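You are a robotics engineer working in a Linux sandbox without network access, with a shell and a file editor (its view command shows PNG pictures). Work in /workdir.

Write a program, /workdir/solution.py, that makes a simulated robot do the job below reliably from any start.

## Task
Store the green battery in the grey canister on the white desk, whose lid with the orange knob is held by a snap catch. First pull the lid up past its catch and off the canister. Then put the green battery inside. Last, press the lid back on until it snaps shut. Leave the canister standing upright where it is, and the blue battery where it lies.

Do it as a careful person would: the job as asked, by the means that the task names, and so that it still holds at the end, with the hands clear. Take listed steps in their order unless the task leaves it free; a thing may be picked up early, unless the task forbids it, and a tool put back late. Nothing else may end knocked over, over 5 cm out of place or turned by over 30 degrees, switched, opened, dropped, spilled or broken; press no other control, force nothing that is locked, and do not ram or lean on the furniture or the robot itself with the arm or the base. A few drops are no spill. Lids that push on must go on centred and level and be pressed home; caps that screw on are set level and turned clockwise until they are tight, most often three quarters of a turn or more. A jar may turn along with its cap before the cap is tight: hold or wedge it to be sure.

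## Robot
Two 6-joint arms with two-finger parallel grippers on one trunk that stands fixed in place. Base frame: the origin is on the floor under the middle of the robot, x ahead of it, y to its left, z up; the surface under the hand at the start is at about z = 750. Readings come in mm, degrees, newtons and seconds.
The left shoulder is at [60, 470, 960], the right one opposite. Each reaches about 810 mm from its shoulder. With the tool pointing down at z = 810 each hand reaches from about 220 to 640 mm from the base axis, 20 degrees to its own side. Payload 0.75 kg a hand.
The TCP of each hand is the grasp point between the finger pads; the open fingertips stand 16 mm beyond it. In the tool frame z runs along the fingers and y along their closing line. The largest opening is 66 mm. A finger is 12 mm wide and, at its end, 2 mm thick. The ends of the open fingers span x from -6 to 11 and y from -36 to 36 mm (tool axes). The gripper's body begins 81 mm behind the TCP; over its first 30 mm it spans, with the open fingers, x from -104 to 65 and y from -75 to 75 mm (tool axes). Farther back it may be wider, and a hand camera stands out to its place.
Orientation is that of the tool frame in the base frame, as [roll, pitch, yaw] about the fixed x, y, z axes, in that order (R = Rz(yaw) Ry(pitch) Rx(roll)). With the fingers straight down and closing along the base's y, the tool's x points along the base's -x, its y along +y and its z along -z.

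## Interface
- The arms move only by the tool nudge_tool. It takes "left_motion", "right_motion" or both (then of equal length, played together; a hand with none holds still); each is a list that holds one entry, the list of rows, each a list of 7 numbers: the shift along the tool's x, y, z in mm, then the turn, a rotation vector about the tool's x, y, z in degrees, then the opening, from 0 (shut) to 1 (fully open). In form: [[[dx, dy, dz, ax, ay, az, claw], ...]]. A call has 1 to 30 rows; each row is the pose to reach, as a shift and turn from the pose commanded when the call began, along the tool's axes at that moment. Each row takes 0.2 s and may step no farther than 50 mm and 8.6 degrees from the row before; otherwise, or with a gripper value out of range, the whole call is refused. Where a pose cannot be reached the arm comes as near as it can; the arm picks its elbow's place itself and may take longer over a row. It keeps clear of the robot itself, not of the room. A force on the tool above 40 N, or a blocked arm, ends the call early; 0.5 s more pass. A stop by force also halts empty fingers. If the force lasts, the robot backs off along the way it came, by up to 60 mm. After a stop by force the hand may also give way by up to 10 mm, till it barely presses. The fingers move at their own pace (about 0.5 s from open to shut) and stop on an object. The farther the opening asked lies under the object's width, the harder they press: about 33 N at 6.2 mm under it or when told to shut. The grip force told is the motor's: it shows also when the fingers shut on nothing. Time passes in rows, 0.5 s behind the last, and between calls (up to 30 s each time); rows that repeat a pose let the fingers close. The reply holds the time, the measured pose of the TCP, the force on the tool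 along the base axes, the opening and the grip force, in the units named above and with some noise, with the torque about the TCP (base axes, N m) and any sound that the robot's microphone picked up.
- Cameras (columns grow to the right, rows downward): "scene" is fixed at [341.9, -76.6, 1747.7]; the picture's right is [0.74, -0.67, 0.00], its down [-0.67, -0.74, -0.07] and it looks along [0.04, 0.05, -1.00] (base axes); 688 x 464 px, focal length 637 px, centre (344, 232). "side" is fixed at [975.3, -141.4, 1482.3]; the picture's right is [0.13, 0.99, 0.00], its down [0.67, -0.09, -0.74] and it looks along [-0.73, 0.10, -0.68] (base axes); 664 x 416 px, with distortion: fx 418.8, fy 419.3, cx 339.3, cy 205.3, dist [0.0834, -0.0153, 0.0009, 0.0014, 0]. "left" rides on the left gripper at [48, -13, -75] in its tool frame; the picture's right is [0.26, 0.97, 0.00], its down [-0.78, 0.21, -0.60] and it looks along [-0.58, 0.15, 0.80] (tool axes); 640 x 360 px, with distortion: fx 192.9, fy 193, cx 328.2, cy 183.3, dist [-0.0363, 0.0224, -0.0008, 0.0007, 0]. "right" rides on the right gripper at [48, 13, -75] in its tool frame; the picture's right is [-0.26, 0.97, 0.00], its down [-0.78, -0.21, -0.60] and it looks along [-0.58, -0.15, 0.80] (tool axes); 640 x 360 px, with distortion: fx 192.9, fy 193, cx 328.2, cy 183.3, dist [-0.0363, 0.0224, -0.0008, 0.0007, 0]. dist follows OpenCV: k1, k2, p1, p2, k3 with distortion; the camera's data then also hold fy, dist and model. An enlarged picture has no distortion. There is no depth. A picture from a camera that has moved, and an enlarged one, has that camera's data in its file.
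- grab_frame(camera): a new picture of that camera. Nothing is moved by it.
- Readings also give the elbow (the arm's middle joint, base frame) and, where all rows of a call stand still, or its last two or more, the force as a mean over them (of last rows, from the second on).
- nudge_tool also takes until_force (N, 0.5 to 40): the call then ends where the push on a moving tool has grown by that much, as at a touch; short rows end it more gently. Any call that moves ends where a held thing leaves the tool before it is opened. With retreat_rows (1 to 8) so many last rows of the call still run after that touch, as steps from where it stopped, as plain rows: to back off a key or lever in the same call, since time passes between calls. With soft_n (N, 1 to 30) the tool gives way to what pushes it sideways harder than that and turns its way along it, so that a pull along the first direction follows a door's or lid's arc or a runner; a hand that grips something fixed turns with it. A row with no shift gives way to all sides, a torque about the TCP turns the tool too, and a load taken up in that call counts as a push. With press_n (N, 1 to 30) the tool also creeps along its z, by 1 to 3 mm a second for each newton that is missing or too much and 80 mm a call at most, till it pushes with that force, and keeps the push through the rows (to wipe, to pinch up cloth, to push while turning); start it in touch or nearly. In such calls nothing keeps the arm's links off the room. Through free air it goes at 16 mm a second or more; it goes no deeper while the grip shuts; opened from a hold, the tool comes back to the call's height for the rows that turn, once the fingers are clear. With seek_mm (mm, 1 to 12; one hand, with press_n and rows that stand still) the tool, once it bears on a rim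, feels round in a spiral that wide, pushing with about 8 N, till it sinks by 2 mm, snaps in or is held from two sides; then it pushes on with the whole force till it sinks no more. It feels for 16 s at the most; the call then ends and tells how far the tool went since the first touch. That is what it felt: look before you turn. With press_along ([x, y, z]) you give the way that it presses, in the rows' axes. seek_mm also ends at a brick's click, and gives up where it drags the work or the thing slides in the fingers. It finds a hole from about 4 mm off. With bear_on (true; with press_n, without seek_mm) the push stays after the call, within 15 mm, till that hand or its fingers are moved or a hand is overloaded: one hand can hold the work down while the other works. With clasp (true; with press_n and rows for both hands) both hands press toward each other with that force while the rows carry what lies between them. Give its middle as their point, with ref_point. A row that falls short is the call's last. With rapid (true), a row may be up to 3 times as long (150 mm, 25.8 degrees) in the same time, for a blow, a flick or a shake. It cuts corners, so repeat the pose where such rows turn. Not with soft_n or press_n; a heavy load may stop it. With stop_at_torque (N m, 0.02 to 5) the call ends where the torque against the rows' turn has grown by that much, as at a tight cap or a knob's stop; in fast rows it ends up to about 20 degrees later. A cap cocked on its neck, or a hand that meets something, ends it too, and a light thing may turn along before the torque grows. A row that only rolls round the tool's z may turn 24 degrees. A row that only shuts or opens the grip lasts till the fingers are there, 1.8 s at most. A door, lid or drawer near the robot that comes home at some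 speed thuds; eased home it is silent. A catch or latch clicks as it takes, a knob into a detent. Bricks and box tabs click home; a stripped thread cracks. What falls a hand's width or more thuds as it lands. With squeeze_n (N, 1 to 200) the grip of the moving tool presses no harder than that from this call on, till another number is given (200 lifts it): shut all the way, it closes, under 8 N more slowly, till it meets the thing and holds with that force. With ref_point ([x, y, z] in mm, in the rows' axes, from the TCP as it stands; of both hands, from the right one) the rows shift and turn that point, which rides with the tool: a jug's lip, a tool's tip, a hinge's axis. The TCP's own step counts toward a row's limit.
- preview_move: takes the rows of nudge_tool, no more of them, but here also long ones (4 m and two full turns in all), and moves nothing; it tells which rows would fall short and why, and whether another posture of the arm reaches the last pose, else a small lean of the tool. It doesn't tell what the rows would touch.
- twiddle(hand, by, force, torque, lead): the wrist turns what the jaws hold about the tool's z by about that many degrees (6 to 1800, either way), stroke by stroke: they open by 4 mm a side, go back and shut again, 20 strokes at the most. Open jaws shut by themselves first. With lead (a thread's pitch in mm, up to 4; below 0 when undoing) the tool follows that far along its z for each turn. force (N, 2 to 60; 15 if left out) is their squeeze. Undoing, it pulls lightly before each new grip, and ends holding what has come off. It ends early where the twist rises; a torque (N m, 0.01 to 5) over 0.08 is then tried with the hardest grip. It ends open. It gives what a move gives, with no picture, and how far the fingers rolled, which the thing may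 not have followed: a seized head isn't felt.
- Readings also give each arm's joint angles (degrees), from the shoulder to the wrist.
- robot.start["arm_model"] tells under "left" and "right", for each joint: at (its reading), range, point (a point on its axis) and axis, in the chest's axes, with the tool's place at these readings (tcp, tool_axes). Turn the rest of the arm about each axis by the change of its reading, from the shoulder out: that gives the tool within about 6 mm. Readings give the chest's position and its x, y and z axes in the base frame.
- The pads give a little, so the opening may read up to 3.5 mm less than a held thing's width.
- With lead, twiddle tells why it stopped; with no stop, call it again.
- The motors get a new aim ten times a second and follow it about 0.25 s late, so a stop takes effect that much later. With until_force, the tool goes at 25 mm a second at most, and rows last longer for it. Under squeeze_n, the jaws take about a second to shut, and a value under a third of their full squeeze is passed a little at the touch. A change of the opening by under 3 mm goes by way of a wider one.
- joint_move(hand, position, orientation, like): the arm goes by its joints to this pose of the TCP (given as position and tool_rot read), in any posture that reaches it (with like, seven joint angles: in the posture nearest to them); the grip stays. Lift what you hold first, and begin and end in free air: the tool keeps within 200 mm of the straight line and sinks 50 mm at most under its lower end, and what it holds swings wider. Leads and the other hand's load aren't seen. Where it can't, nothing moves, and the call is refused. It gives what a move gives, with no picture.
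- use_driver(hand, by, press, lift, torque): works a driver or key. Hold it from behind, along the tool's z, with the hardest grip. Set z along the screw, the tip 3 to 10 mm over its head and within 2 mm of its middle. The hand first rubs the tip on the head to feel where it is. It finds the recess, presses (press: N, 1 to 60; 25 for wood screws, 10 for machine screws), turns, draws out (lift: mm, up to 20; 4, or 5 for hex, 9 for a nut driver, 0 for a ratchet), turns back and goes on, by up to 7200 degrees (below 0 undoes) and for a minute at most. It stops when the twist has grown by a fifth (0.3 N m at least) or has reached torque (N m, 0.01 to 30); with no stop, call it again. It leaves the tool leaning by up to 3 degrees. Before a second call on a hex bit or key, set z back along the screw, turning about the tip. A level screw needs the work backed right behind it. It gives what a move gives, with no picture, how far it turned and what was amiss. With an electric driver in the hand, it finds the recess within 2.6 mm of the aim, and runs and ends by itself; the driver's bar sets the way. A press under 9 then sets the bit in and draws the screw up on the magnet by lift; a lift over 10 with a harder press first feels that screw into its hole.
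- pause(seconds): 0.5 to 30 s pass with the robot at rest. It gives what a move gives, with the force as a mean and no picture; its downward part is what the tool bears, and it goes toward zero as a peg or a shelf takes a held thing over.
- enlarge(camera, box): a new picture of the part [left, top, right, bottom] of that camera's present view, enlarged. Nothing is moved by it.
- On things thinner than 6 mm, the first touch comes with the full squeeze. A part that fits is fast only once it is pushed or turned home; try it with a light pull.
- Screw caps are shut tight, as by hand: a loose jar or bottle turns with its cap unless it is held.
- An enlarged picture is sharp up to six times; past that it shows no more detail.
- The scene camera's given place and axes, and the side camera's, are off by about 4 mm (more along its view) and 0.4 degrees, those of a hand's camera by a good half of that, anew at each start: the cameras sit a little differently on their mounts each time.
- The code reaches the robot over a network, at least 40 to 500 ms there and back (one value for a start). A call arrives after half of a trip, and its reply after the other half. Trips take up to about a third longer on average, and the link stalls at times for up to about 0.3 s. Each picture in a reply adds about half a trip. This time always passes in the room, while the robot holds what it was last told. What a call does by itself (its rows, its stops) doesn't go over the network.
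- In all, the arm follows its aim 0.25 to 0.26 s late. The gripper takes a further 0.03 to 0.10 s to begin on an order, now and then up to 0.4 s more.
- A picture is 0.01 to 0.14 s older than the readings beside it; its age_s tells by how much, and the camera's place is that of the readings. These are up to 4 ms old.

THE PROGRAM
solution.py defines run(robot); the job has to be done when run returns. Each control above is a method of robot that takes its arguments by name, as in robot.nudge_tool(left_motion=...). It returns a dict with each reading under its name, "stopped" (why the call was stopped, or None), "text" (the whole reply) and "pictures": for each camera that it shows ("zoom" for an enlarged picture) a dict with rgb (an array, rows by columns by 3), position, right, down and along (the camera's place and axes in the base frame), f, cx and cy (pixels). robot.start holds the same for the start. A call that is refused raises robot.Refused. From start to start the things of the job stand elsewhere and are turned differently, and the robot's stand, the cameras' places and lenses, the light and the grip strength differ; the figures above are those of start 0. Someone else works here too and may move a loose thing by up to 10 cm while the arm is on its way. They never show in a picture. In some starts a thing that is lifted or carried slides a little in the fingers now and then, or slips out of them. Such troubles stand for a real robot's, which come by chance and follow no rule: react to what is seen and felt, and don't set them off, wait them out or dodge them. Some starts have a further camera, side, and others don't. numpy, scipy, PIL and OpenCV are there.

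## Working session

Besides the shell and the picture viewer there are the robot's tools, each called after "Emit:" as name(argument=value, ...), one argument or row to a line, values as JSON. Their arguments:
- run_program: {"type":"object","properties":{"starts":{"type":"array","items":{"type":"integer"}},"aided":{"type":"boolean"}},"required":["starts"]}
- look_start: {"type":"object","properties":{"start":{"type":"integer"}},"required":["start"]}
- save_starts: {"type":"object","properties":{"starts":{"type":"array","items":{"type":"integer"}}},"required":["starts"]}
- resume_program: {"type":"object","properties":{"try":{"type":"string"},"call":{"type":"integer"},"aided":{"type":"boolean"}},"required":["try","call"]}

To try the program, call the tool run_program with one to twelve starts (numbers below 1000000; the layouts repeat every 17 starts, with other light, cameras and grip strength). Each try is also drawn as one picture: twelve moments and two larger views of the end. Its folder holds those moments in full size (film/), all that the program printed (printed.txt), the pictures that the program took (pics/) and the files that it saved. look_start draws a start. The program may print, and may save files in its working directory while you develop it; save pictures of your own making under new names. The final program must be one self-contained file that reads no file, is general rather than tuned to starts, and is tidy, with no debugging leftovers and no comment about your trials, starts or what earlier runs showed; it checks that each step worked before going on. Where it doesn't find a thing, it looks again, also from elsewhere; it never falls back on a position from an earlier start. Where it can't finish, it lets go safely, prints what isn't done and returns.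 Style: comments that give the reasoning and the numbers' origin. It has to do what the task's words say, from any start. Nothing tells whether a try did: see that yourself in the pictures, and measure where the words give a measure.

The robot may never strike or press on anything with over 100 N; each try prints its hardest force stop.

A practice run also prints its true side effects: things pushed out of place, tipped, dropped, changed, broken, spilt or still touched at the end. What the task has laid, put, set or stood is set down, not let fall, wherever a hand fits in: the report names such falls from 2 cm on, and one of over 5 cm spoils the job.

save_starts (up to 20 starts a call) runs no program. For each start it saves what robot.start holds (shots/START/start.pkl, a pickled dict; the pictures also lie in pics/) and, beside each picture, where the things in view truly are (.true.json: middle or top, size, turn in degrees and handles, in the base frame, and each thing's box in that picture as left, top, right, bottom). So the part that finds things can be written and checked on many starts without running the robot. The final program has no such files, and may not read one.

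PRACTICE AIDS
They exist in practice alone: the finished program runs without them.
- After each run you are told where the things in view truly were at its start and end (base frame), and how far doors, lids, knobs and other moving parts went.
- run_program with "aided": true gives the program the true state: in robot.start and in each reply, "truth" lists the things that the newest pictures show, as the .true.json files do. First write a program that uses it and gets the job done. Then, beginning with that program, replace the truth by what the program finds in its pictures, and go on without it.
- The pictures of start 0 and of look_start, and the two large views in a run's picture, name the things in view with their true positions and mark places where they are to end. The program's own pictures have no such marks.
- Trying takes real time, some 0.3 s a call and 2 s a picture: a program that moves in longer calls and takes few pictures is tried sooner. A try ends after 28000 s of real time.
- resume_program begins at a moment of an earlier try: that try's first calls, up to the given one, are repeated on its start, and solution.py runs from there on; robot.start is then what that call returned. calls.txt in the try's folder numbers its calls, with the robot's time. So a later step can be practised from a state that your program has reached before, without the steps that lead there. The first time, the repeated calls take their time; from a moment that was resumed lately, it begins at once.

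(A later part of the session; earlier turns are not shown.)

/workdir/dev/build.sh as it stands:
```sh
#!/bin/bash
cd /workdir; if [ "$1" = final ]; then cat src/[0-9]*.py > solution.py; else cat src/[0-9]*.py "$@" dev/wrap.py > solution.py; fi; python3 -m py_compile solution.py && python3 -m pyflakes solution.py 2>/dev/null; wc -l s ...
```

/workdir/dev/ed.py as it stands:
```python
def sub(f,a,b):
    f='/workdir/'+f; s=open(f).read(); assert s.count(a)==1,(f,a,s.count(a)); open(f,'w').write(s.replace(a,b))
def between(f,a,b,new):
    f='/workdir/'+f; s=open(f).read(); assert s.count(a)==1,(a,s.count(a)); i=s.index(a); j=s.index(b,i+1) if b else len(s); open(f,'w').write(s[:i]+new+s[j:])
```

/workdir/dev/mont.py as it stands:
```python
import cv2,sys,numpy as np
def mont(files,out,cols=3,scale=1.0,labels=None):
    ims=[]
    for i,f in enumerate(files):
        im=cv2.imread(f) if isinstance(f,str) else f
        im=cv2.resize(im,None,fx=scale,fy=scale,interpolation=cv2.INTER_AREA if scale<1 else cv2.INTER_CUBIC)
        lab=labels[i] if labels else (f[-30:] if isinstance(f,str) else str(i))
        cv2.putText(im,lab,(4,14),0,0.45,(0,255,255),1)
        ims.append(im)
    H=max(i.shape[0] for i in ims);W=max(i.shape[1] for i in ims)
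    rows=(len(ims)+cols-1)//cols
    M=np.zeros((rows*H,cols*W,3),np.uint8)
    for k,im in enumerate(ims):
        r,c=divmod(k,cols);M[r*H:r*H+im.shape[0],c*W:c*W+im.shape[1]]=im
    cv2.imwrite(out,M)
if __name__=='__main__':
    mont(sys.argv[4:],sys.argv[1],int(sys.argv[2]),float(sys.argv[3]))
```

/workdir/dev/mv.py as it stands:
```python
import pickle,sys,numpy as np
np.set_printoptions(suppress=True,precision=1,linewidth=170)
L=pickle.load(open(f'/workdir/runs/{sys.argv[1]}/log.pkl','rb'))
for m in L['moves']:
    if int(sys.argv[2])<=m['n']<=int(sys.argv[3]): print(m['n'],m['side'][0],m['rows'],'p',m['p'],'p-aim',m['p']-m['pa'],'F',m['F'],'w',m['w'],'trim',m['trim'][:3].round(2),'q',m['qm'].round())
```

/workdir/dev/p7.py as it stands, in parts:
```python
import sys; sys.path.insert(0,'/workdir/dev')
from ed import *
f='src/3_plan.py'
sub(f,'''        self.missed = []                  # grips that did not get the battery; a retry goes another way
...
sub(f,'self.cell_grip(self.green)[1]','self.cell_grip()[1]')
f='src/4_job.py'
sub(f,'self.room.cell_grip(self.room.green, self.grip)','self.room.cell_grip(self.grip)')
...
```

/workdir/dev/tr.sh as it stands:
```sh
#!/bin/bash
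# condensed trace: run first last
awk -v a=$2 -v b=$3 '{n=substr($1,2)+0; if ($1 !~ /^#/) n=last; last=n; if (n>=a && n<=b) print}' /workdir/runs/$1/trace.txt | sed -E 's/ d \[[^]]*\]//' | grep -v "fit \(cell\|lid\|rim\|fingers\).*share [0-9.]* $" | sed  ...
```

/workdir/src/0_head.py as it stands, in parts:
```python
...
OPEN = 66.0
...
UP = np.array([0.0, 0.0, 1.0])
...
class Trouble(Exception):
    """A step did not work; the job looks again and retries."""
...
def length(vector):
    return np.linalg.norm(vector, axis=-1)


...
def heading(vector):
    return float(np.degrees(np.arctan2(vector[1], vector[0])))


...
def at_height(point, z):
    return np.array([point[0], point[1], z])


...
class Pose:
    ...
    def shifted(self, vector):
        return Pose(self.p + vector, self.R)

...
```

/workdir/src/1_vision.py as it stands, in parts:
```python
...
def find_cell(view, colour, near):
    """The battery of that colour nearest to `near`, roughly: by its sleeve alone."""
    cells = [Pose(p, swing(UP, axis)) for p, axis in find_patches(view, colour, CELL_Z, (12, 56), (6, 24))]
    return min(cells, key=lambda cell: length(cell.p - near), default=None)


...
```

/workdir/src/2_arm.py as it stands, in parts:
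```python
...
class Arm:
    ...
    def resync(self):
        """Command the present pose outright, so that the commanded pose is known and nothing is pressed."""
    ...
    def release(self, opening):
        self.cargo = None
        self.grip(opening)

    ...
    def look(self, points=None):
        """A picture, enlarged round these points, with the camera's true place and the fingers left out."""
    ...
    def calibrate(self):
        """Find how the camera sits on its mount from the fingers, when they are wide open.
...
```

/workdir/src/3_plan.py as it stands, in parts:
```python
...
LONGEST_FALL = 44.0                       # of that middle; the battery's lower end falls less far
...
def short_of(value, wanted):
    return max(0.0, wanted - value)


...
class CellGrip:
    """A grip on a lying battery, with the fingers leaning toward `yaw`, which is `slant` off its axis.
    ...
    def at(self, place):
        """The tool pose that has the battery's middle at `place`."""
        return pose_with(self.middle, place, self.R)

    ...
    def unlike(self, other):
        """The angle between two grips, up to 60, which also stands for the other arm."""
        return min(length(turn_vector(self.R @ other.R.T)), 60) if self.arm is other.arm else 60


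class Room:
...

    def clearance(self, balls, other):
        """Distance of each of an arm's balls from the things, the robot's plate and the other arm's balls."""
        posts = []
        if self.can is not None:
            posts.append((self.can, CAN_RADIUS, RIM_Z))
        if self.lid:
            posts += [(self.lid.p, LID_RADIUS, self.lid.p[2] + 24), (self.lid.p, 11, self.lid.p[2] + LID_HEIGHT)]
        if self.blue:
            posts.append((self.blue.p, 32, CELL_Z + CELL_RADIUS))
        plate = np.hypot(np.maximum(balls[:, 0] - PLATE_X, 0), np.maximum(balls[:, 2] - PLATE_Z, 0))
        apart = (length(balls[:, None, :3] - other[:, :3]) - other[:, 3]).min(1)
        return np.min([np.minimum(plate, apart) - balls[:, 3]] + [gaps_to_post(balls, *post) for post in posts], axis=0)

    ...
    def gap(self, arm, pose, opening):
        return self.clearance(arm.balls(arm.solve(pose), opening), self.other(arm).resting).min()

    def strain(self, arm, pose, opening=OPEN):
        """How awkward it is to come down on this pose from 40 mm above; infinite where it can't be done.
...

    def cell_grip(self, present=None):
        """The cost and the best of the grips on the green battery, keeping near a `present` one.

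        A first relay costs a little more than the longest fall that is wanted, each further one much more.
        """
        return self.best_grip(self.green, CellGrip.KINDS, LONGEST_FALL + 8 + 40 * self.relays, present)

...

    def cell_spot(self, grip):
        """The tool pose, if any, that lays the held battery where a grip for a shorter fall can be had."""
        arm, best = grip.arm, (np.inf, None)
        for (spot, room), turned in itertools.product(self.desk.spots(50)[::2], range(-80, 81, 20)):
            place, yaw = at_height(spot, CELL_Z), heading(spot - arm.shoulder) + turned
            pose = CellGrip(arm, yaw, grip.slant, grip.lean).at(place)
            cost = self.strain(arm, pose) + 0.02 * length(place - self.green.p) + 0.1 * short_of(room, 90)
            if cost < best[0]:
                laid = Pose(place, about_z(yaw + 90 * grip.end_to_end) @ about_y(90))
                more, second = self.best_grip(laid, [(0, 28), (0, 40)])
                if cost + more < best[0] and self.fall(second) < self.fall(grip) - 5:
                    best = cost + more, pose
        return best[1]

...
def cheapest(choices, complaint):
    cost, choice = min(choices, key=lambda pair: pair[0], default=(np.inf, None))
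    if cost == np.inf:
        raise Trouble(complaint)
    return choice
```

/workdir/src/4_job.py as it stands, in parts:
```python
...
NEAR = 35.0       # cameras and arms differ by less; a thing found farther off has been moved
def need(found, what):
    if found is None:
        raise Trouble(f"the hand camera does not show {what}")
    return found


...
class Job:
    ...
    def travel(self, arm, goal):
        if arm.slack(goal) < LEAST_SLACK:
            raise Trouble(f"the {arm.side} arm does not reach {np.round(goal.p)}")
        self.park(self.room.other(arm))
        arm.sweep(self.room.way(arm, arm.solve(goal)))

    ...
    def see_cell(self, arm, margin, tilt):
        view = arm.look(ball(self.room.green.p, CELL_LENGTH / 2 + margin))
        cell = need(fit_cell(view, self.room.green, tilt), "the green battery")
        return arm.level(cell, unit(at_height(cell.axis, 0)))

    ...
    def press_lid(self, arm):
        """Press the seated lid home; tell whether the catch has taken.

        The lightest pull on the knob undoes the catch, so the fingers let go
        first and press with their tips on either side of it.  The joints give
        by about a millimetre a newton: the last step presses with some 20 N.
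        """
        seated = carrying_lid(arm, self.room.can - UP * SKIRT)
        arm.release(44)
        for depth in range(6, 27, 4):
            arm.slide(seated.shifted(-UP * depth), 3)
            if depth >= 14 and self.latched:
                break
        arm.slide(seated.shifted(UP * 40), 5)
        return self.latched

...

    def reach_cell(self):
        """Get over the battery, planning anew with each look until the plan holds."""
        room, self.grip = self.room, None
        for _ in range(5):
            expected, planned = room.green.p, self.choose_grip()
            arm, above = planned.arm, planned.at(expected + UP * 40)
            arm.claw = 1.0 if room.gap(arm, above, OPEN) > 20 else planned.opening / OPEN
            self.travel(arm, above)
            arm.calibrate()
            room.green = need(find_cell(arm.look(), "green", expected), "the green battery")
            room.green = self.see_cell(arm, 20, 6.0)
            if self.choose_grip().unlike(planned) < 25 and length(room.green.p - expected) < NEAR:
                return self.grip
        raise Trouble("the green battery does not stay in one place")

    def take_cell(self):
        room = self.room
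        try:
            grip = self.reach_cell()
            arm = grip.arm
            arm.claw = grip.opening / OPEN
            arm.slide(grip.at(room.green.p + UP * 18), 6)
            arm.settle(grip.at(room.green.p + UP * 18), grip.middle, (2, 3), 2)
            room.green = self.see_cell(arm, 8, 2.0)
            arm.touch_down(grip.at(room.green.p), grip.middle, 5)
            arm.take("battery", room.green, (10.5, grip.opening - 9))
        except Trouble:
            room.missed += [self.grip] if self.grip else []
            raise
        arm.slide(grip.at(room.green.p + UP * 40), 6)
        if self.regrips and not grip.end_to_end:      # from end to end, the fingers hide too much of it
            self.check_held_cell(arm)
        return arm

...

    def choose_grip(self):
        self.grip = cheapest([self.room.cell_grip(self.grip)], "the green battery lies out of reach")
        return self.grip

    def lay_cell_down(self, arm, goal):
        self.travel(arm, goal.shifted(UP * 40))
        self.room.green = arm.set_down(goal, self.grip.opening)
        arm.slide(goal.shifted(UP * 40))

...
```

```bash
cd /workdir; dev/tr.sh 028_start21 45 155 | grep -v settle; echo; dev/tr.sh 028_start49 40 150 | grep -v settle
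```

```text
#45 grip right (44,) -> 43.8
#45 t51 << set_down [ 511.4 -211.3  752. ]
#46 t52 >> store_cell
#50 t60  can [382, -64, 817] t0 y47 | aa  [562, 39, 757] t0 y-162
#53 t60 << choose_grip left -74 40 fall inf slant 90 [560.5  41.9 757. ] [-33.  60.  58. -43.  38.  70.]
#56 t70  can [382, -64, 817] t0 y47 | aa  [562, 39, 757] t0 y-162 
#58 t70 << level [557.1  42.9 757.3] skew [-0.2  0.   0.2]
#58 t70 << choose_grip left -73 40 fall inf slant 90 [557.1  42.9 757.3] [-33.  58.  60. -44.  37.  70.]
#61 t74 << level [561.2  36.6 751.1] skew [ 0.1  0.  -0.1]
#66 touch [ 2.3 -0.9  3.9] F [-5.1  2.5 -0.7] lag,Fz [(0.5, 5.5), (-0.9, 7.5), (4.0, 11.9), (6.5, 12.7), (8.8, 15.5)]
#67 grip left (0,) -> 49.0
#68 t83 >> lay_cell_down left
#80 touch [ 1.5 -1.9  0.7] F [ 6.6 -3.3 -2.8] lag,Fz [(-0.9, 8.1), (-1.0, 7.1), (0.2, 7.9), (2.4, 11.7), (4.7, 12.5)]
#81 grip left (63,) -> 63.0
#81 t100 << set_down [459.6  99.5 752.1]
#85 t109  can [382, -64, 817] t0 y47 | aa  [466, 95, 757] t75 y-152
#88 t109 << choose_grip right 30 36 fall 40.0 slant 0 [464.3  97.  757. ] [ 59.  64.  47. -20.  39.  39.]
#92 t119  can [382, -64, 817] t0 y47 | aa  [466, 95, 757] t75 y-152 
#92 t119 << level [472.4  82.5 752.9] skew [ 3.4 -3.1 -0.2]
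#92 t119 << choose_grip left 19 24 fall 58.0 slant 0 [472.4  82.5 752.9] [-53.  51.  70.  28.  55. -87.]
#92 t119 << choose_grip left 19 24 fall 58.0 slant 0 [472.4  82.5 752.9] [-53.  51.  70.  28.  55. -87.]
#98 t140 << level [468.3  97.8 756.2] skew [ 0.2  0.4 -0.1]
#98 t140 << choose_grip right 29 40 fall 39.0 slant 0 [468.3  97.8 756.2] [ 59.  64.  48. -25.  36.  46.]
#98 t140 << choose_grip right 29 40 fall 39.0 slant 0 [468.3  97.8 756.2] [ 59.  64.  48. -25.  36.  46.]
#104 t159 << level [473.   82.  752.6] skew [ 3.4 -2.9 -0.2]
#104 t159 << choose_grip left 19 24 fall 58.0 slant 0 [473.   82.  752.6] [-53.  51.  70.  29.  55. -87.]
#104 t159 << choose_grip left 19 24 fall 58.0 slant 0 [473.   82.  752.6] [-53.  51.  70.  29.  55. -87.]
#110 t179 << level [467.8  97.8 756.1] skew [ 0.2  0.4 -0.1]
#110 t179 << choose_grip right 29 40 fall 39.0 slant 0 [467.8  97.8 756.1] [ 59.  64.  49. -26.  36.  46.]
#110 t179 << choose_grip right 29 40 fall 39.0 slant 0 [467.8  97.8 756.1] [ 59.  64.  49. -26.  36.  46.]
#116 t200 << level [473.2  81.8 752.5] skew [ 3.4 -3.  -0.2]
#116 t200 << choose_grip left 19 24 fall 58.0 slant 0 [473.2  81.8 752.5] [-53.  51.  70.  29.  55. -87.]
Trouble: the green battery does not stay in one place.
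#116 t200 >> free_hands
#117 t204 >> store_cell
#121 t212  can [382, -64, 817] t0 y47 | aa  [466, 95, 757] t75 y-152
#124 t212 << choose_grip right 30 36 fall 40.0 slant 0 [464.1  96.8 757. ] [ 59.  64.  46. -18.  40.  38.]
#128 t223  can [382, -64, 817] t0 y47 | aa  [466, 95, 757] t75 y-152 
#128 t223 << level [472.6  82.6 753.5] skew [ 3.4 -3.  -0.2]
#128 t223 << choose_grip left -11 40 fall 57.0 slant -30 [472.6  82.6 753.5] [ -53.   43.   94.   70.   28. -101.]
#128 t223 << choose_grip left -11 40 fall 57.0 slant -30 [472.6  82.6 753.5] [ -53.   43.   94.   70.   28. -101.]
#134 t242 << level [467.3  96.7 759.4] skew [-0.5 -0.8  0.5]
#134 t242 << choose_grip right 28 40 fall 39.0 slant 0 [467.3  96.7 759.4] [ 59.  63.  49. -27.  37.  48.]
#134 t242 << choose_grip right 28 40 fall 39.0 slant 0 [467.3  96.7 759.4] [ 59.  63.  49. -27.  37.  48.]
#139 t260 << level [473.4  81.7 752.9] skew [ 3.4 -2.9 -0.2]
#139 t260 << choose_grip left -11 40 fall 57.0 slant -30 [473.4  81.7 752.9] [-52.  43.  93.  66.  26. -98.]
#139 t260 << choose_grip left -11 40 fall 57.0 slant -30 [473.4  81.7 752.9] [-52.  43.  93.  66.  26. -98.]
#145 t279 << level [467.1  97.1 759.2] skew [-0.6 -1.   0.6]
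#145 t279 << choose_grip right 28 40 fall 39.0 slant 0 [467.1  97.1 759.2] [ 59.  63.  49. -27.  37.  48.]
#145 t279 << choose_grip right 28 40 fall 39.0 slant 0 [467.1  97.1 759.2] [ 59.  63.  49. -27.  37.  48.]
#150 t297 << level [472.9  81.9 752.5] skew [ 3.4 -3.  -0.2]
#150 t297 << choose_grip left -11 40 fall 57.0 slant -30 [472.9  81.9 752.5] [-52.  43.  94.  66.  26. -98.]
Trouble: the green battery does not stay in one place.
#150 t297 >> free_hands
#151 t301 >> store_cell
#155 t310  can [382, -64, 817] t0 y47 | aa  [466, 95, 757] t75 y-152

#43 touch [3.9 0.9 2.6] F [-2.8 -0.3 -1.3] lag,Fz [(2.1, 6.6), (2.5, 5.5), (3.7, 8.0), (5.6, 11.6), (7.7, 15.9)]
#44 grip right (44,) -> 43.7
#44 t48 << set_down [ 398.5 -304.   752.9]
#45 t50 >> store_cell
#48 t56  can [325, -108, 817] t0 y113 | aa  [452, -33, 757] t0 y-112 
#51 t56 << choose_grip left -102 40 fall 62.0 slant 10 [445.2 -43.9 757. ] [-42.  61.  56. -46.  51.  86.]
#56 t67 << level [457.7 -28.2 771.8] skew [-0.1  2.3  0.1]
#56 t67 << choose_grip left -105 40 fall 58.0 slant 0 [457.7 -28.2 771.8] [-39.  60.  55. -48.  56.  91.]
#58 t70 << level [460.9 -29.8 771.6] skew [-0.1  3.   0.1]
#63 touch [ 2.  -0.9 -0.5] F [-6.   4.3  1.1] lag,Fz [(0.7, 3.6), (0.0, 5.7), (3.7, 4.5), (4.6, 3.9), (4.0, 4.7)]
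#64 grip left (0,) -> 12.9
#66 t79  can [325, -108, 817] t0 y113 | aa  [451, -31, 791] t0 y-112 
#66 t79 << depth_of 6.7
#66 t79 >> lay_cell_down left
#69 nudge_tool {'stopped': 'stopped in row 5 (left hand): the held thing left the tool; the commanded pose is now the measured one'}
Trouble: the left arm's move ended early: the battery slipped out of the fingers.
#70 t94 >> free_hands
#71 t96 >> store_cell
#75 t104  can [325, -108, 817] t0 y113 | aa  [457, 22, 757] t133 y-2 
#78 t104 << choose_grip right -2 40 fall 39.0 slant 0 [456.3  16.2 757. ] [ 61.  56.  66. -47.  44.  92.]
#82 t114 << level [464.2  -3.3 754.7] skew [ 6.1 -6.2 -0.6]
#82 t114 << choose_grip right -12 40 fall 39.0 slant 0 [464.2  -3.3 754.7] [ 60.  57.  62. -40.  50.  93.]
#85 t118 << level [464.1  -0.5 752.1] skew [ 6.1 -6.5 -0.6]
#90 touch [0.3 1.4 0.4] F [ -7.2 -12.3   0.7] lag,Fz [(-1.9, 3.0), (-1.1, 5.6), (0.6, 8.2), (3.1, 10.1), (5.4, 10.2)]
#91 grip right (0,) -> 12.9
#93 t127  can [325, -108, 817] t0 y113 | aa  [456, 19, 791] t131 y-5 
#93 t127 << depth_of 5.9
#93 t127 >> lower_cell_in right
#95 t133  can [325, -108, 817] t0 y113 | aa  [320, -108, 936] t114 y56 
#96 t133  can [325, -108, 817] t0 y113 | aa  [320, -108, 935] t114 y56 
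#97 t133 << level [ 322.9 -114.   885.9] skew [ 5.3  0.2 -0.3]
#99 t135  can [325, -108, 817] t0 y113 | aa  [327, -104, 935] t116 y56 
#99 t135 << level [ 323.7 -113.2  885.1] skew [ 5.2 -0.5 -0.4]
#101 t138  can [325, -108, 817] t0 y113 | aa  [328, -102, 872] t116 y57 
#105 grip right (18,) -> 18.1
#108 t149 << cell_inside True
#108 t149 >> put_lid_on
#111 t154  can [325, -108, 817] t0 y113 | aa  [317, -121, 761] t133 y59 
#117 t160 << level [ 324.4 -113.7  885.3] skew [ 5.6 -1.  -0.4]
#119 t162 << level [ 324.6 -113.2  885.9] skew [ 5.7 -0.9 -0.4]
#119 t162 >> take_lid right
#123 t167 << level [ 405.1 -312.6  752.6] skew [ 4.6 -2.8 -0.5]
#125 t169 << level [ 403.9 -313.6  752. ] skew [ 4.7 -2.6 -0.5]
#127 grip right (0,) -> 19.6
#131 t177  can [325, -108, 817] t0 y113 | aa  [317, -121, 761] t133 y59 
#133 t181  can [325, -108, 817] t0 y113 | aa  [317, -121, 761] t133 y59 
#134 t181  can [325, -108, 817] t0 y113 | aa  [317, -121, 761] t133 y59 
#136 t184  can [325, -108, 817] t0 y113 | aa  [317, -121, 761] t133 y59 
#142 nudge_tool {'heard': 'snap'}
#143 t194  can [326, -108, 817] t0 y113 | aa  [317, -120, 761] t132 y59 
#143 t194 << seat_lid None [ 326.6 -111.8  885.9]
#144 grip right (44,) -> 43.7
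#148 t202 << press_lid True
#149 t202  can [337, -112, 817] t0 y112 | aa  [324, -121, 761] t71 y57 
Done: the green battery is in the canister and the lid has snapped shut.
```

```bash
cd /workdir; cat > dev/p8.py <<'EOF'
import sys; sys.path.insert(0,'/workdir/dev')
from ed import *
f='src/3_plan.py'
between(f,'    def cell_grip(self, present=None','    def cell_spot(self','''    def cell_grip(self, present=None, loyalty=0.0):
        """The cost and the best of the grips on the green battery; a degree off the `present` one costs `loyalty`.

        A first relay costs a little more than the longest fall that is wanted, each further one much more.
        """
        def bias(grip):
            return loyalty * grip.unlike(present or grip) + 0.6 * sum(short_of(grip.unlike(old), 25) for old in self.missed)

        return self.best_grip(self.green, CellGrip.KINDS, LONGEST_FALL + 8 + 40 * self.relays, bias)

    def best_grip(self, cell, kinds, relay_cost=np.inf, bias=lambda grip: 0.0):
        best = np.inf, None
        for (slant, lean), arm, sign in itertools.product(kinds, self.arms, (-1, 1)):
            grip = CellGrip(arm, heading(sign * cell.axis) + slant, slant, lean)
            cost = self.strain(arm, grip.at(cell.p), grip.opening)
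            cost += 0.3 * min(abs(slant), 100 - abs(slant)) + 0.2 * abs(lean - 40)
            if cost < best[0]:
                fall = self.fall(grip)
                cost += min(fall + max(0.0, fall - LONGEST_FALL), relay_cost) + bias(grip)
                best = min(best, (cost, grip), key=lambda choice: choice[0])
        return best

''')
sub(f,'''    def clearance(self, balls, other):''','''    def shift_surroundings(self, offset):
        """An arm that finds the green battery a little off would find the things round it as far off."""
        offset = at_height(offset, 0)
        self.can, self.lid = self.can + offset, self.lid.shifted(offset)
        self.blue = self.blue and self.blue.shifted(offset)

    def clearance(self, balls, other):''')
f='src/4_job.py'
between(f,'    def reach_cell(self):','    def take_cell(self):','''    def choose_grip(self, loyalty=0.0):
        self.grip = cheapest([self.room.cell_grip(self.grip, loyalty)], "the green battery lies out of reach")
        return self.grip

    def reach_cell(self):
        """Get over the battery, planning anew with each look, and ever less ready to change the plan."""
        room, self.grip = self.room, None
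        self.choose_grip()
        for loyalty in (0.15, 0.6, 2.0, 6.0, 20.0):
            expected, planned = room.green.p, self.grip
            arm, above = planned.arm, planned.at(expected + UP * 40)
            arm.claw = 1.0 if room.gap(arm, above, OPEN) > 20 else planned.opening / OPEN
            self.travel(arm, above)
            arm.calibrate()
            room.green = need(find_cell(arm.look(), "green", expected), "the green battery")
            room.green = self.see_cell(arm, 20, 6.0)
            in_place = length(room.green.p - expected) < NEAR
            if in_place:
                room.shift_surroundings(room.green.p - expected)
            if self.choose_grip(loyalty).unlike(planned) < 25 and in_place:
                return self.grip
        raise Trouble("no plan for gripping the green battery holds")

''')
between(f,'''    def choose_grip(self):''','    def lay_cell_down','')
sub(f,'''        arm.release(44)
''','''        arm.resync()                                  # fingers that open while bearing down drag the canister along
        arm.release(36)
''')
EOF
python3 dev/p8.py; dev/build.sh
```

```text
1536 solution.py
```

Emit:
run_program(
  starts=[4,21,49,72,89,51,66,23,40,26],
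  aided=true,
)

```text
start 4: the program ran to its end; ended at 369 s after 207 calls; force stops 0; side effects: none; picture: runs/029_start4/film.png
truly, at the start (base frame, mm): canister middle [383.0, -63.0, 817.0], turned 46.0 degrees; aa battery middle [562.0, 39.0, 757.0], turned -162.0 degrees; lid middle [383.0, -63.0, 893.0], turned 46.0 degrees; aa battery middle [337.0, -165.0, 757.0], turned -45.0 degrees
truly, at the end (base frame, mm): canister middle [386.0, -61.0, 817.0], turned 47.0 degrees; aa battery middle [386.0, -73.0, 761.0], turned 62.0 degrees; lid middle [386.0, -62.0, 892.0], turned 48.0 degrees; aa battery middle [337.0, -165.0, 757.0], turned -45.0 degrees
#24 'pop'}; #198 'snap'}; #207 Done: the green battery is in the canister and the lid has snapped shut.

start 21: the program ran to its end; ended at 221 s after 165 calls; force stops 0; side effects: none; picture: runs/029_start21/film.png
truly, at the start (base frame, mm): canister middle [383.0, -63.0, 817.0], turned 46.0 degrees; aa battery middle [562.0, 39.0, 757.0], turned -162.0 degrees; lid middle [383.0, -63.0, 893.0], turned 46.0 degrees; aa battery middle [337.0, -165.0, 757.0], turned -45.0 degrees
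truly, at the end (base frame, mm): canister middle [382.0, -60.0, 817.0], turned 48.0 degrees; aa battery middle [380.0, -63.0, 761.0], turned -121.0 degrees; lid middle [382.0, -60.0, 893.0], turned 47.0 degrees; aa battery middle [337.0, -165.0, 757.0], turned -45.0 degrees
truly, parts that move: ctrl key slides from 0 (shut) to 2 (open) mm: -0 at the start, -0 to -0 on the way, -0 at the end; shift key slides from 0 (shut) to 2 (open) mm: -0 at the start, -0 to -0 on the way, -0 at the end; caps key slides from 0 (shut) to 2 (open) mm: -0 at the start, -0 to -0 on the way, -0 at the end; tab key slides from 0 (shut) to 2 (open) mm: -0 at the start, -0 to -0 on the way, -0 at the end; esc key slides from 0 (shut) to 2 (open) mm: -0 at the start, -0 to -0 on the way, -0 at the end; alt key slides from 0 (shut) to 2 (open) mm: -0 at the start, -0 to -0 on the way, -0 at the end; one key slides from 0 (shut) to 2 (open) mm: -0 at the start, -0 to -0 on the way, -0 at the end; letter a key slides from 0 (shut) to 2 (open) mm: -0 at the start, -0 to -0 on the way, -0 at the end
#20 'pop'}; #156 'snap'}; #165 Done: the green battery is in the canister and the lid has snapped shut.

start 49: the program ran to its end; ended at 234 s after 174 calls; force stops 0; side effects: none; picture: runs/029_start49/film.png
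truly, at the start (base frame, mm): canister middle [327.0, -106.0, 817.0], turned 113.0 degrees; aa battery middle [452.0, -33.0, 757.0], turned -112.0 degrees; lid middle [327.0, -106.0, 893.0], turned 113.0 degrees; aa battery middle [258.0, -244.0, 757.0], turned -45.0 degrees
truly, at the end (base frame, mm): canister middle [328.0, -106.0, 817.0], turned 113.0 degrees; aa battery middle [330.0, -99.0, 761.0], turned -120.0 degrees; lid middle [328.0, -106.0, 892.0], turned 113.0 degrees; aa battery middle [258.0, -244.0, 757.0], turned -45.0 degrees
#21 'pop'}; #65 Trouble: the left arm's move ended early: the battery slipped out of the fingers.
#89 Trouble: the left arm's move ended early: the battery slipped out of the fingers.
#165 'snap'}; #174 Done: the green battery is in the canister and the lid has snapped shut.

start 72: the program ran to its end; ended at 265 s after 169 calls; force stops 0; side effects: none; picture: runs/029_start72/film.png
truly, at the start (base frame, mm): canister middle [383.0, -63.0, 817.0], turned 46.0 degrees; aa battery middle [562.0, 39.0, 757.0], turned -162.0 degrees; lid middle [383.0, -63.0, 893.0], turned 46.0 degrees; aa battery middle [337.0, -165.0, 757.0], turned -45.0 degrees
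truly, at the end (base frame, mm): canister middle [385.0, -58.0, 817.0], turned 48.0 degrees; aa battery middle [386.0, -54.0, 761.0], turned -122.0 degrees; lid middle [385.0, -58.0, 893.0], turned 46.0 degrees; aa battery middle [337.0, -165.0, 757.0], turned -45.0 degrees
truly, parts that move: ctrl key slides from 0 (shut) to 2 (open) mm: -0 at the start, -0 to -0 on the way, -0 at the end; shift key slides from 0 (shut) to 2 (open) mm: -0 at the start, -0 to -0 on the way, -0 at the end; caps key slides from 0 (shut) to 2 (open) mm: -0 at the start, -0 to -0 on the way, -0 at the end; tab key slides from 0 (shut) to 2 (open) mm: -0 at the start, -0 to -0 on the way, -0 at the end; esc key slides from 0 (shut) to 2 (open) mm: -0 at the start, -0 to -0 on the way, -0 at the end; alt key slides from 0 (shut) to 2 (open) mm: -0 at the start, -0 to -0 on the way, -0 at the end; one key slides from 0 (shut) to 2 (open) mm: -0 at the start, -0 to -0 on the way, -0 at the end; letter a key slides from 0 (shut) to 2 (open) mm: -0 at the start, -0 to -0 on the way, -0 at the end
#21 'pop'}; #160 'snap'}; #169 Done: the green battery is in the canister and the lid has snapped shut.

start 89: the program ran to its end; ended at 288 s after 200 calls; force stops 0; side effects: none; picture: runs/029_start89/film.png
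truly, at the start (base frame, mm): canister middle [383.0, -63.0, 817.0], turned 47.0 degrees; aa battery middle [562.0, 39.0, 757.0], turned -162.0 degrees; lid middle [383.0, -63.0, 893.0], turned 47.0 degrees; aa battery middle [338.0, -165.0, 757.0], turned -45.0 degrees
truly, at the end (base frame, mm): canister middle [383.0, -58.0, 817.0], turned 48.0 degrees; aa battery middle [374.0, -65.0, 761.0], turned -123.0 degrees; lid middle [383.0, -58.0, 892.0], turned 47.0 degrees; aa battery middle [338.0, -165.0, 757.0], turned -45.0 degrees
truly, parts that move: ctrl key slides from 0 (shut) to 2 (open) mm: -0 at the start, -0 to -0 on the way, -0 at the end; shift key slides from 0 (shut) to 2 (open) mm: -0 at the start, -0 to -0 on the way, -0 at the end; caps key slides from 0 (shut) to 2 (open) mm: -0 at the start, -0 to -0 on the way, -0 at the end; tab key slides from 0 (shut) to 2 (open) mm: -0 at the start, -0 to -0 on the way, -0 at the end
#21 'pop'}; #191 'snap'}; #200 Done: the green battery is in the canister and the lid has snapped shut.

start 51: the program ran to its end; ended at 188 s after 123 calls; force stops 0; side effects: none; picture: runs/029_start51/film.png
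truly, at the start (base frame, mm): canister middle [433.0, -62.0, 817.0], turned -67.0 degrees; aa battery middle [592.0, -67.0, 757.0], turned -172.0 degrees; lid middle [433.0, -62.0, 893.0], turned -67.0 degrees; aa battery middle [259.0, -290.0, 757.0], turned -45.0 degrees
truly, at the end (base frame, mm): canister middle [435.0, -60.0, 817.0], turned -67.0 degrees; aa battery middle [437.0, -57.0, 761.0], turned -128.0 degrees; aa battery middle [259.0, -290.0, 757.0], turned -45.0 degrees; lid middle [435.0, -60.0, 893.0], turned -68.0 degrees
truly, parts that move: ctrl key slides from 0 (shut) to 2 (open) mm: -0 at the start, -0 to -0 on the way, -0 at the end; shift key slides from 0 (shut) to 2 (open) mm: -0 at the start, -0 to -0 on the way, -0 at the end; caps key slides from 0 (shut) to 2 (open) mm: -0 at the start, -0 to -0 on the way, -0 at the end; esc key slides from 0 (shut) to 2 (open) mm: -0 at the start, -0 to -0 on the way, -0 at the end
#22 'pop'}; #114 'snap'}; #123 Done: the green battery is in the canister and the lid has snapped shut.

start 66: the program ran to its end; ended at 241 s after 173 calls; force stops 0; side effects: none; picture: runs/029_start66/film.png
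truly, at the start (base frame, mm): canister middle [327.0, -106.0, 817.0], turned 113.0 degrees; aa battery middle [452.0, -33.0, 757.0], turned -112.0 degrees; lid middle [327.0, -106.0, 893.0], turned 113.0 degrees; aa battery middle [258.0, -244.0, 757.0], turned -45.0 degrees
truly, at the end (base frame, mm): canister middle [329.0, -104.0, 817.0], turned 112.0 degrees; aa battery middle [323.0, -114.0, 761.0], turned 60.0 degrees; lid middle [329.0, -104.0, 893.0], turned 113.0 degrees; aa battery middle [258.0, -244.0, 757.0], turned -45.0 degrees
truly, parts that move: ctrl key slides from 0 (shut) to 2 (open) mm: -0 at the start, -0 to -0 on the way, -0 at the end
#22 'pop'}; #164 'snap'}; #173 Done: the green battery is in the canister and the lid has snapped shut.

start 23: the program ran to its end; ended at 208 s after 125 calls; force stops 0; side effects: none; picture: runs/029_start23/film.png
truly, at the start (base frame, mm): canister middle [469.0, 57.0, 817.0], turned -174.0 degrees; aa battery middle [582.0, 136.0, 757.0], turned 133.0 degrees; lid middle [469.0, 57.0, 893.0], turned -174.0 degrees; aa battery middle [337.0, -166.0, 757.0], turned -45.0 degrees
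truly, at the end (base frame, mm): canister middle [469.0, 56.0, 817.0], turned -175.0 degrees; aa battery middle [462.0, 63.0, 761.0], turned 132.0 degrees; aa battery middle [337.0, -166.0, 757.0], turned -45.0 degrees; lid middle [469.0, 56.0, 893.0], turned -174.0 degrees
#21 'pop'}; #116 'snap'}; #125 Done: the green battery is in the canister and the lid has snapped shut.

start 40: the program ran to its end; ended at 159 s after 130 calls; force stops 0; side effects: none; picture: runs/029_start40/film.png
truly, at the start (base frame, mm): canister middle [469.0, 57.0, 817.0], turned -174.0 degrees; aa battery middle [582.0, 136.0, 757.0], turned 133.0 degrees; lid middle [469.0, 57.0, 893.0], turned -174.0 degrees; aa battery middle [337.0, -166.0, 757.0], turned -45.0 degrees
truly, at the end (base frame, mm): canister middle [469.0, 55.0, 817.0], turned -174.0 degrees; aa battery middle [467.0, 57.0, 761.0], turned 134.0 degrees; aa battery middle [337.0, -166.0, 757.0], turned -45.0 degrees; lid middle [469.0, 55.0, 893.0], turned -174.0 degrees
#21 'pop'}; #121 'snap'}; #130 Done: the green battery is in the canister and the lid has snapped shut.

start 26: the program ran to its end; ended at 185 s after 129 calls; force stops 0; side effects: none; picture: runs/029_start26/film.png
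truly, at the start (base frame, mm): canister middle [315.0, -18.0, 817.0], turned -149.0 degrees; aa battery middle [557.0, 107.0, 757.0], turned -113.0 degrees; lid middle [315.0, -18.0, 893.0], turned -149.0 degrees; aa battery middle [202.0, -163.0, 757.0], turned -45.0 degrees
truly, at the end (base frame, mm): canister middle [317.0, -16.0, 817.0], turned -150.0 degrees; aa battery middle [319.0, -17.0, 761.0], turned -68.0 degrees; aa battery middle [202.0, -163.0, 757.0], turned -45.0 degrees; lid middle [317.0, -17.0, 892.0], turned -150.0 degrees
#24 'pop'}; #120 'snap'}; #129 Done: the green battery is in the canister and the lid has snapped shut.
```

```bash
cd /workdir; dev/tr.sh 029_start49 48 135 | grep -v settle; echo; for s in 4 89 51; do dev/tr.sh 029_start$s 45 160 | grep "choose\|set_down\|>>\|depth"; echo; done; python3 dev/mv.py 029_start49 55 92
```

```text
#50 t56 << choose_grip left -102 40 fall 62.0 slant 10 [445.2 -43.9 757. ] [-42.  61.  56. -46.  51.  86.]
#55 t66 << level [457.8 -28.1 772.4] skew [-0.1  2.4  0.1]
#55 t66 << choose_grip left -105 40 fall 55.0 slant 0 [457.8 -28.1 772.4] [-39.  60.  55. -48.  56.  91.]
#57 t69 << level [461.  -29.8 771.6] skew [-0.1  2.8  0.1]
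#62 touch [ 1.7 -0.8 -0.6] F [-8.9  6.5 -0.2] lag,Fz [(0.5, 3.6), (0.5, 6.3), (0.2, 7.0), (1.3, 7.0), (4.2, 6.6)]
#63 grip left (0,) -> 12.9
#65 joint_move {'stopped': 'stopped (left hand): the held thing left the tool; the commanded pose is now the measured one', 'stopped (left hand)': 'the held thing left the too
Trouble: the left arm's move ended early: the battery slipped out of the fingers.
#65 t78 >> free_hands
#66 t81 >> store_cell
#70 t90  can [325, -109, 817] t0 y113 | aa  [451, -33, 757] t2 y-114 
#73 t90 << choose_grip left -104 40 fall 59.0 slant 10 [443.5 -44.4 757. ] [-41.  62.  55. -50.  53.  91.]
#78 t101 << level [457.4 -28.5 772.1] skew [-0.   1.6  0. ]
#78 t101 << choose_grip left -107 40 fall 55.0 slant 0 [457.4 -28.5 772.1] [-39.  61.  52. -46.  58.  91.]
#80 t105 << level [459.8 -30.3 771.5] skew [-0.1  3.1  0.1]
#86 touch [ 1.7 -0.9 -0.5] F [-9.2  5.5  0. ] lag,Fz [(-2.2, 6.2), (-0.5, 4.4), (0.9, 5.7), (1.6, 6.9), (4.2, 8.2)]
#87 grip left (0,) -> 13.3
#89 joint_move {'stopped': 'stopped (left hand): the held thing left the tool; the commanded pose is now the measured one', 'stopped (left hand)': 'the held thing left the too
Trouble: the left arm's move ended early: the battery slipped out of the fingers.
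#89 t115 >> free_hands
#90 t118 >> store_cell
#94 t127  can [325, -109, 817] t0 y113 | aa  [489, -48, 757] t4 y-118 
#97 t127 << choose_grip right 62 28 fall 41.0 slant 0 [481.9 -59.5 757. ] [ 39.  46.  80.  27.  35. -44.]
#100 t136 << level [500.6 -60.1 761.8] skew [5.2 0.9 0.4]
#100 t136 << choose_grip right 55 28 fall 41.0 slant 0 [500.6 -60.1 761.8] [ 38.  46.  81.  27.  29. -39.]
#104 t141 << level [501.3 -60.3 760.5] skew [5.2 0.6 0.3]
#112 touch [0.3 0.2 1.1] F [-7.7 -5.3 -0.7] lag,Fz [(1.6, 3.1), (0.1, 4.3), (0.9, 9.3), (3.4, 10.6), (6.1, 12.6)]
#113 grip right (0,) -> 12.9
#115 t152  can [325, -109, 817] t0 y113 | aa  [488, -51, 790] t3 y-118 
#115 t152 << depth_of 6.2
#115 t152 >> lower_cell_in right
#117 t157  can [325, -109, 817] t0 y113 | aa  [342, -103, 941] t27 y-125 
#119 t157 << level [ 324.  -113.   885.6] skew [ 5.5 -0.8  0.3]
#121 t160  can [325, -109, 817] t0 y113 | aa  [330, -101, 940] t29 y-123 
#121 t160 << level [ 323.3 -114.   885.3] skew [ 5.3 -0.6  0.3]
#123 t162  can [325, -109, 817] t0 y113 | aa  [328, -99, 877] t28 y-122 
#126 grip right (18,) -> 18.1
#129 t172 << cell_inside True
#129 t172 >> put_lid_on
#132 t178  can [325, -109, 817] t0 y113 | aa  [327, -102, 761] t2 y-121 

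#46 t70 << set_down [ 371.2 -291.3  752.2]
#47 t72 >> store_cell
#54 t77 << choose_grip left -73 40 fall inf slant 90 [562.5  32.8 757. ] [-34.  61.  56. -41.  38.  67.]
#59 t91 << choose_grip left -73 40 fall inf slant 90 [559.   41.4 756. ] [-33.  59.  59. -43.  37.  69.]
#70 t110 >> lay_cell_down left
#85 t137 << set_down [632.2 158.7 756. ]
#94 t148 << choose_grip left -70 40 fall 59.0 slant 10 [642.  151.8 757. ] [-19.  62.  54. -44.  46.  77.]
#99 t164 << choose_grip left -80 44 fall 58.0 slant 0 [635.2 158.8 757.2] [-17.  65.  48. -46.  55.  86.]
#110 t182 << depth_of 7.2
#110 t182 >> lay_cell_down left
#122 t209 << set_down [464.9 110.2 760.7]
#131 t220 << choose_grip right 29 48 fall 41.0 slant -10 [473.  109.5 757. ] [ 60.  65.  50. -41.  29.  60.]
#136 t236 << choose_grip right 28 44 fall 39.0 slant 0 [471.6  98.1 755.4] [ 59.  63.  52. -32.  32.  53.]
#147 t256 << depth_of 4.5
#147 t256 >> lower_cell_in right

#52 t60 << choose_grip left -73 40 fall inf slant 90 [554.7  32.9 757. ] [-34.  59.  59. -43.  37.  68.]
#57 t72 << choose_grip left -74 40 fall inf slant 90 [560.7  39.4 754.2] [-33.  61.  57. -43.  39.  69.]
#66 t85 >> lay_cell_down left
#78 t101 << set_down [598.9 164.1 752.5]
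#86 t112 << choose_grip left 24 40 fall 55.0 slant 0 [590.1 170.1 757. ] [-42.  55.  67.  49.  50. -97.]
#91 t123 << choose_grip left 23 40 fall 52.0 slant 0 [598.4 180.1 757.5] [-41.  55.  69.  51.  48. -96.]
#103 t138 << depth_of 7.3
#103 t138 >> lay_cell_down left
#114 t155 << set_down [456.8 112.3 761.3]
#122 t165 << choose_grip right 39 36 fall 40.0 slant 0 [448.  105.2 757. ] [ 58.  62.  50. -12.  36.  26.]
#127 t178 << choose_grip right 29 40 fall 39.0 slant 0 [461.1 100.9 754.1] [ 60.  64.  49. -26.  35.  47.]
#139 t193 << depth_of 6.2
#139 t193 >> lower_cell_in right
#154 t216 >> put_lid_on

#48 t62 << choose_grip right 27 20 fall 44.0 slant 20 [590.9 -71.4 757. ] [36. 63. 45.  3. 51.  7.]
#52 t74 << choose_grip right 33 20 fall 44.0 slant 30 [593.8 -69.9 760.2] [36. 64. 41.  6. 54. -0.]
#64 t88 << depth_of 7.6
#64 t88 >> lower_cell_in right
#79 t114 >> put_lid_on
#90 t132 >> take_lid right

56 l 4 p [462.4 -12.  801.4] p-aim [0.3 0.1 0.5] F [-18.   13.6   3.6] w 28.1 trim [0. 0. 0.] q [-39.  58.  55. -47.  57.  89.]
58 l 3 p [465.6 -13.9 787.5] p-aim [ 0.3 -0.2  0.5] F [-17.3  13.    6.3] w 28.1 trim [0. 0. 0.] q [-39.  61.  53. -47.  57.  90.]
59 l 2 p [465.4 -13.7 782.2] p-aim [0.1 0.  0.2] F [-17.3  13.2   7. ] w 28.1 trim [0. 0. 0.] q [-39.  61.  53. -48.  57.  90.]
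60 l 1 p [465.6 -14.  780.8] p-aim [ 0.3 -0.3  1.3] F [-16.   12.6   7. ] w 28.1 trim [0. 0. 0.] q [-39.  61.  53. -48.  56.  91.]
61 l 1 p [466.8 -14.4 781.2] p-aim [ 1.5 -0.7  4.2] F [-5.8  6.   6.6] w 28.1 trim [0. 0. 0.] q [-39.  61.  53. -48.  56.  91.]
63 l 2 p [467.2 -14.4 781.5] p-aim [0.4 0.  0.3] F [-6.5  4.2  0.4] w 12.9 trim [0. 0. 0.] q [-39.  61.  53. -48.  56.  91.]
65 l 7 p [462.7 -11.4 812.8] p-aim [ 0.  -0.1  0. ] F [ 8.9 -5.7  0.4] w 0.0 trim [0. 0. 0.] q [-39.  58.  54. -46.  59.  87.]
66 l 10 p [461.3 -10.5 849.7] p-aim [-1.4  0.9 -8.1] F [-0.2 -0.4 -7.6] w 0.0 trim [0. 0. 0.] q [-39.  54.  53. -44.  63.  83.]
68 l 35 p [ 136.8  258.6 1096.8] p-aim [-0.1  0.   2.9] F [ 5.1 -9.4  5.8] w 65.9 trim [0. 0. 0.] q [-70. -25. 108.  -0.  97.   0.]
75 l 37 p [448.6 -29.5 808.7] p-aim [1.3 0.2 1.2] F [-4.4  5.2  3.6] w 65.9 trim [0. 0. 0.] q [-41.  57.  56. -48.  55.  88.]
79 l 4 p [461.2 -11.1 798.4] p-aim [-1.   1.5 -2.2] F [-18.9  14.6   3.8] w 27.8 trim [0. 0. 0.] q [-39.  59.  53. -46.  59.  90.]
81 l 3 p [463.  -13.4 784.8] p-aim [-1.7  1.1 -2.2] F [-17.7  13.9   6.2] w 27.8 trim [0. 0. 0.] q [-39.  61.  52. -48.  58.  91.]
82 l 1 p [464.8 -14.5 786.5] p-aim [ 0.1 -0.  -0.5] F [-6.7  6.6  4.4] w 27.8 trim [ 0.1  0.  -0.2] q [-39.  62.  52. -48.  59.  92.]
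83 l 2 p [465.1 -14.6 782.9] p-aim [ 0.4 -0.1  0.9] F [-17.4  13.9   5.7] w 27.8 trim [ 0.1  0.  -0.2] q [-39.  62.  51. -48.  59.  92.]
84 l 1 p [465.8 -14.9 781.1] p-aim [ 1.1 -0.4  1.6] F [-15.   13.2   6.9] w 27.8 trim [ 0.1  0.  -0.2] q [-39.  62.  51. -48.  58.  92.]
85 l 1 p [466.2 -15.2 781.2] p-aim [ 1.5 -0.7  4.2] F [-11.9  10.8   8.2] w 28.1 trim [ 0.1  0.  -0.2] q [-38.  62.  51. -49.  58.  92.]
87 l 2 p [466.5 -15.3 781.7] p-aim [ 0.3 -0.1  0.5] F [-8.2  7.2  0.6] w 13.3 trim [0. 0. 0.] q [-38.  62.  51. -48.  58.  92.]
89 l 7 p [461.8 -11.9 814.3] p-aim [0.1 0.  0.2] F [ 7.6 -5.7 -0.6] w 0.0 trim [0. 0. 0.] q [-39.  58.  52. -46.  62.  89.]
90 l 10 p [460.4 -10.9 850.6] p-aim [-1.4  1.  -8.7] F [-0.3 -0.8 -8.1] w 0.0 trim [0. 0. 0.] q [-38.  55.  51. -45.  65.  85.]
92 l 36 p [ 136.9  258.9 1095.9] p-aim [-0.   0.3  2. ] F [  4.6 -10.3   5.3] w 65.9 trim [0. 0. 0.] q [-70. -25. 108.  -1.  97.   0.]
```

```bash
cd /workdir; ls runs/028_start49/fit_06[56]* runs/028_start49/fit_09[23]* runs/029_start66/fit_06*; python3 dev/mont.py view/a.png 2 1 $(ls runs/028_start49/fit_066*|head -1) $(ls runs/028_start49/fit_093*|head -1) $(ls runs/029_start49/fit_057*|tail -1) $(ls runs/029_start4/fit_147*|head -1); python3 dev/mv.py 028_start49 63 71; grep -n "finger_force" runs/029_start49/*.txt | head -3; cat runs/029_start49/calls.txt | sed -n 60,68p
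```

```text
runs/028_start49/fit_066_30_cel.jpg
runs/028_start49/fit_066_31_cel.jpg
runs/028_start49/fit_093_50_cel.jpg
runs/028_start49/fit_093_51_cel.jpg
runs/029_start66/fit_060_25_cel.jpg
runs/029_start66/fit_060_26_cel.jpg
runs/029_start66/fit_060_27_cel.jpg
runs/029_start66/fit_060_28_cel.jpg
runs/029_start66/fit_060_29_cel.jpg
runs/029_start66/fit_060_30_cel.jpg
runs/029_start66/fit_060_31_cel.jpg
runs/029_start66/fit_068_32_cel.jpg
runs/029_start66/fit_068_33_cel.jpg
64 l 2 p [467.8 -14.8 782. ] p-aim [ 1.  -0.   0.9] F [-12.5   9.9   1.6] w 12.9 trim [0. 0. 0.] q [-39.  61.  53. -48.  56.  91.]
65 l 7 p [464.6 -13.1 815.7] p-aim [-0.6  0.7 -6.4] F [ 18.1 -16.   -8.9] w 12.9 trim [0. 0. 0.] q [-39.  57.  54. -47.  59.  88.]
68 l 42 p [453.   91.7 807. ] p-aim [-0.6 -0.4 -0.5] F [ 1.1 -3.8  4.7] w 12.2 trim [0. 0. 0.] q [ -58.   53.   64.   45.   74. -114.]
70 l 5 p [452.4  91.5 787. ] p-aim [-0.1  0.   0.1] F [-2.5  6.5 -0.9] w 0.0 trim [0. 0. 0.] q [ -58.   56.   64.   45.   73. -114.]
71 l 10 p [451.2  92.  827.3] p-aim [-1.2  0.5 -4.7] F [ 0.   0.6 -8. ] w 0.0 trim [0. 0. 0.] q [ -58.   51.   64.   44.   76. -111.]
60 72.9 s nudge_tool
61 73.7 s nudge_tool
62 74.5 s joint_move
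63 75.7 s nudge_tool
64 77.7 s nudge_tool
65 78.4 s joint_move
66 81.0 s nudge_tool
67 87.9 s nudge_tool
68 89.5 s nudge_tool
```

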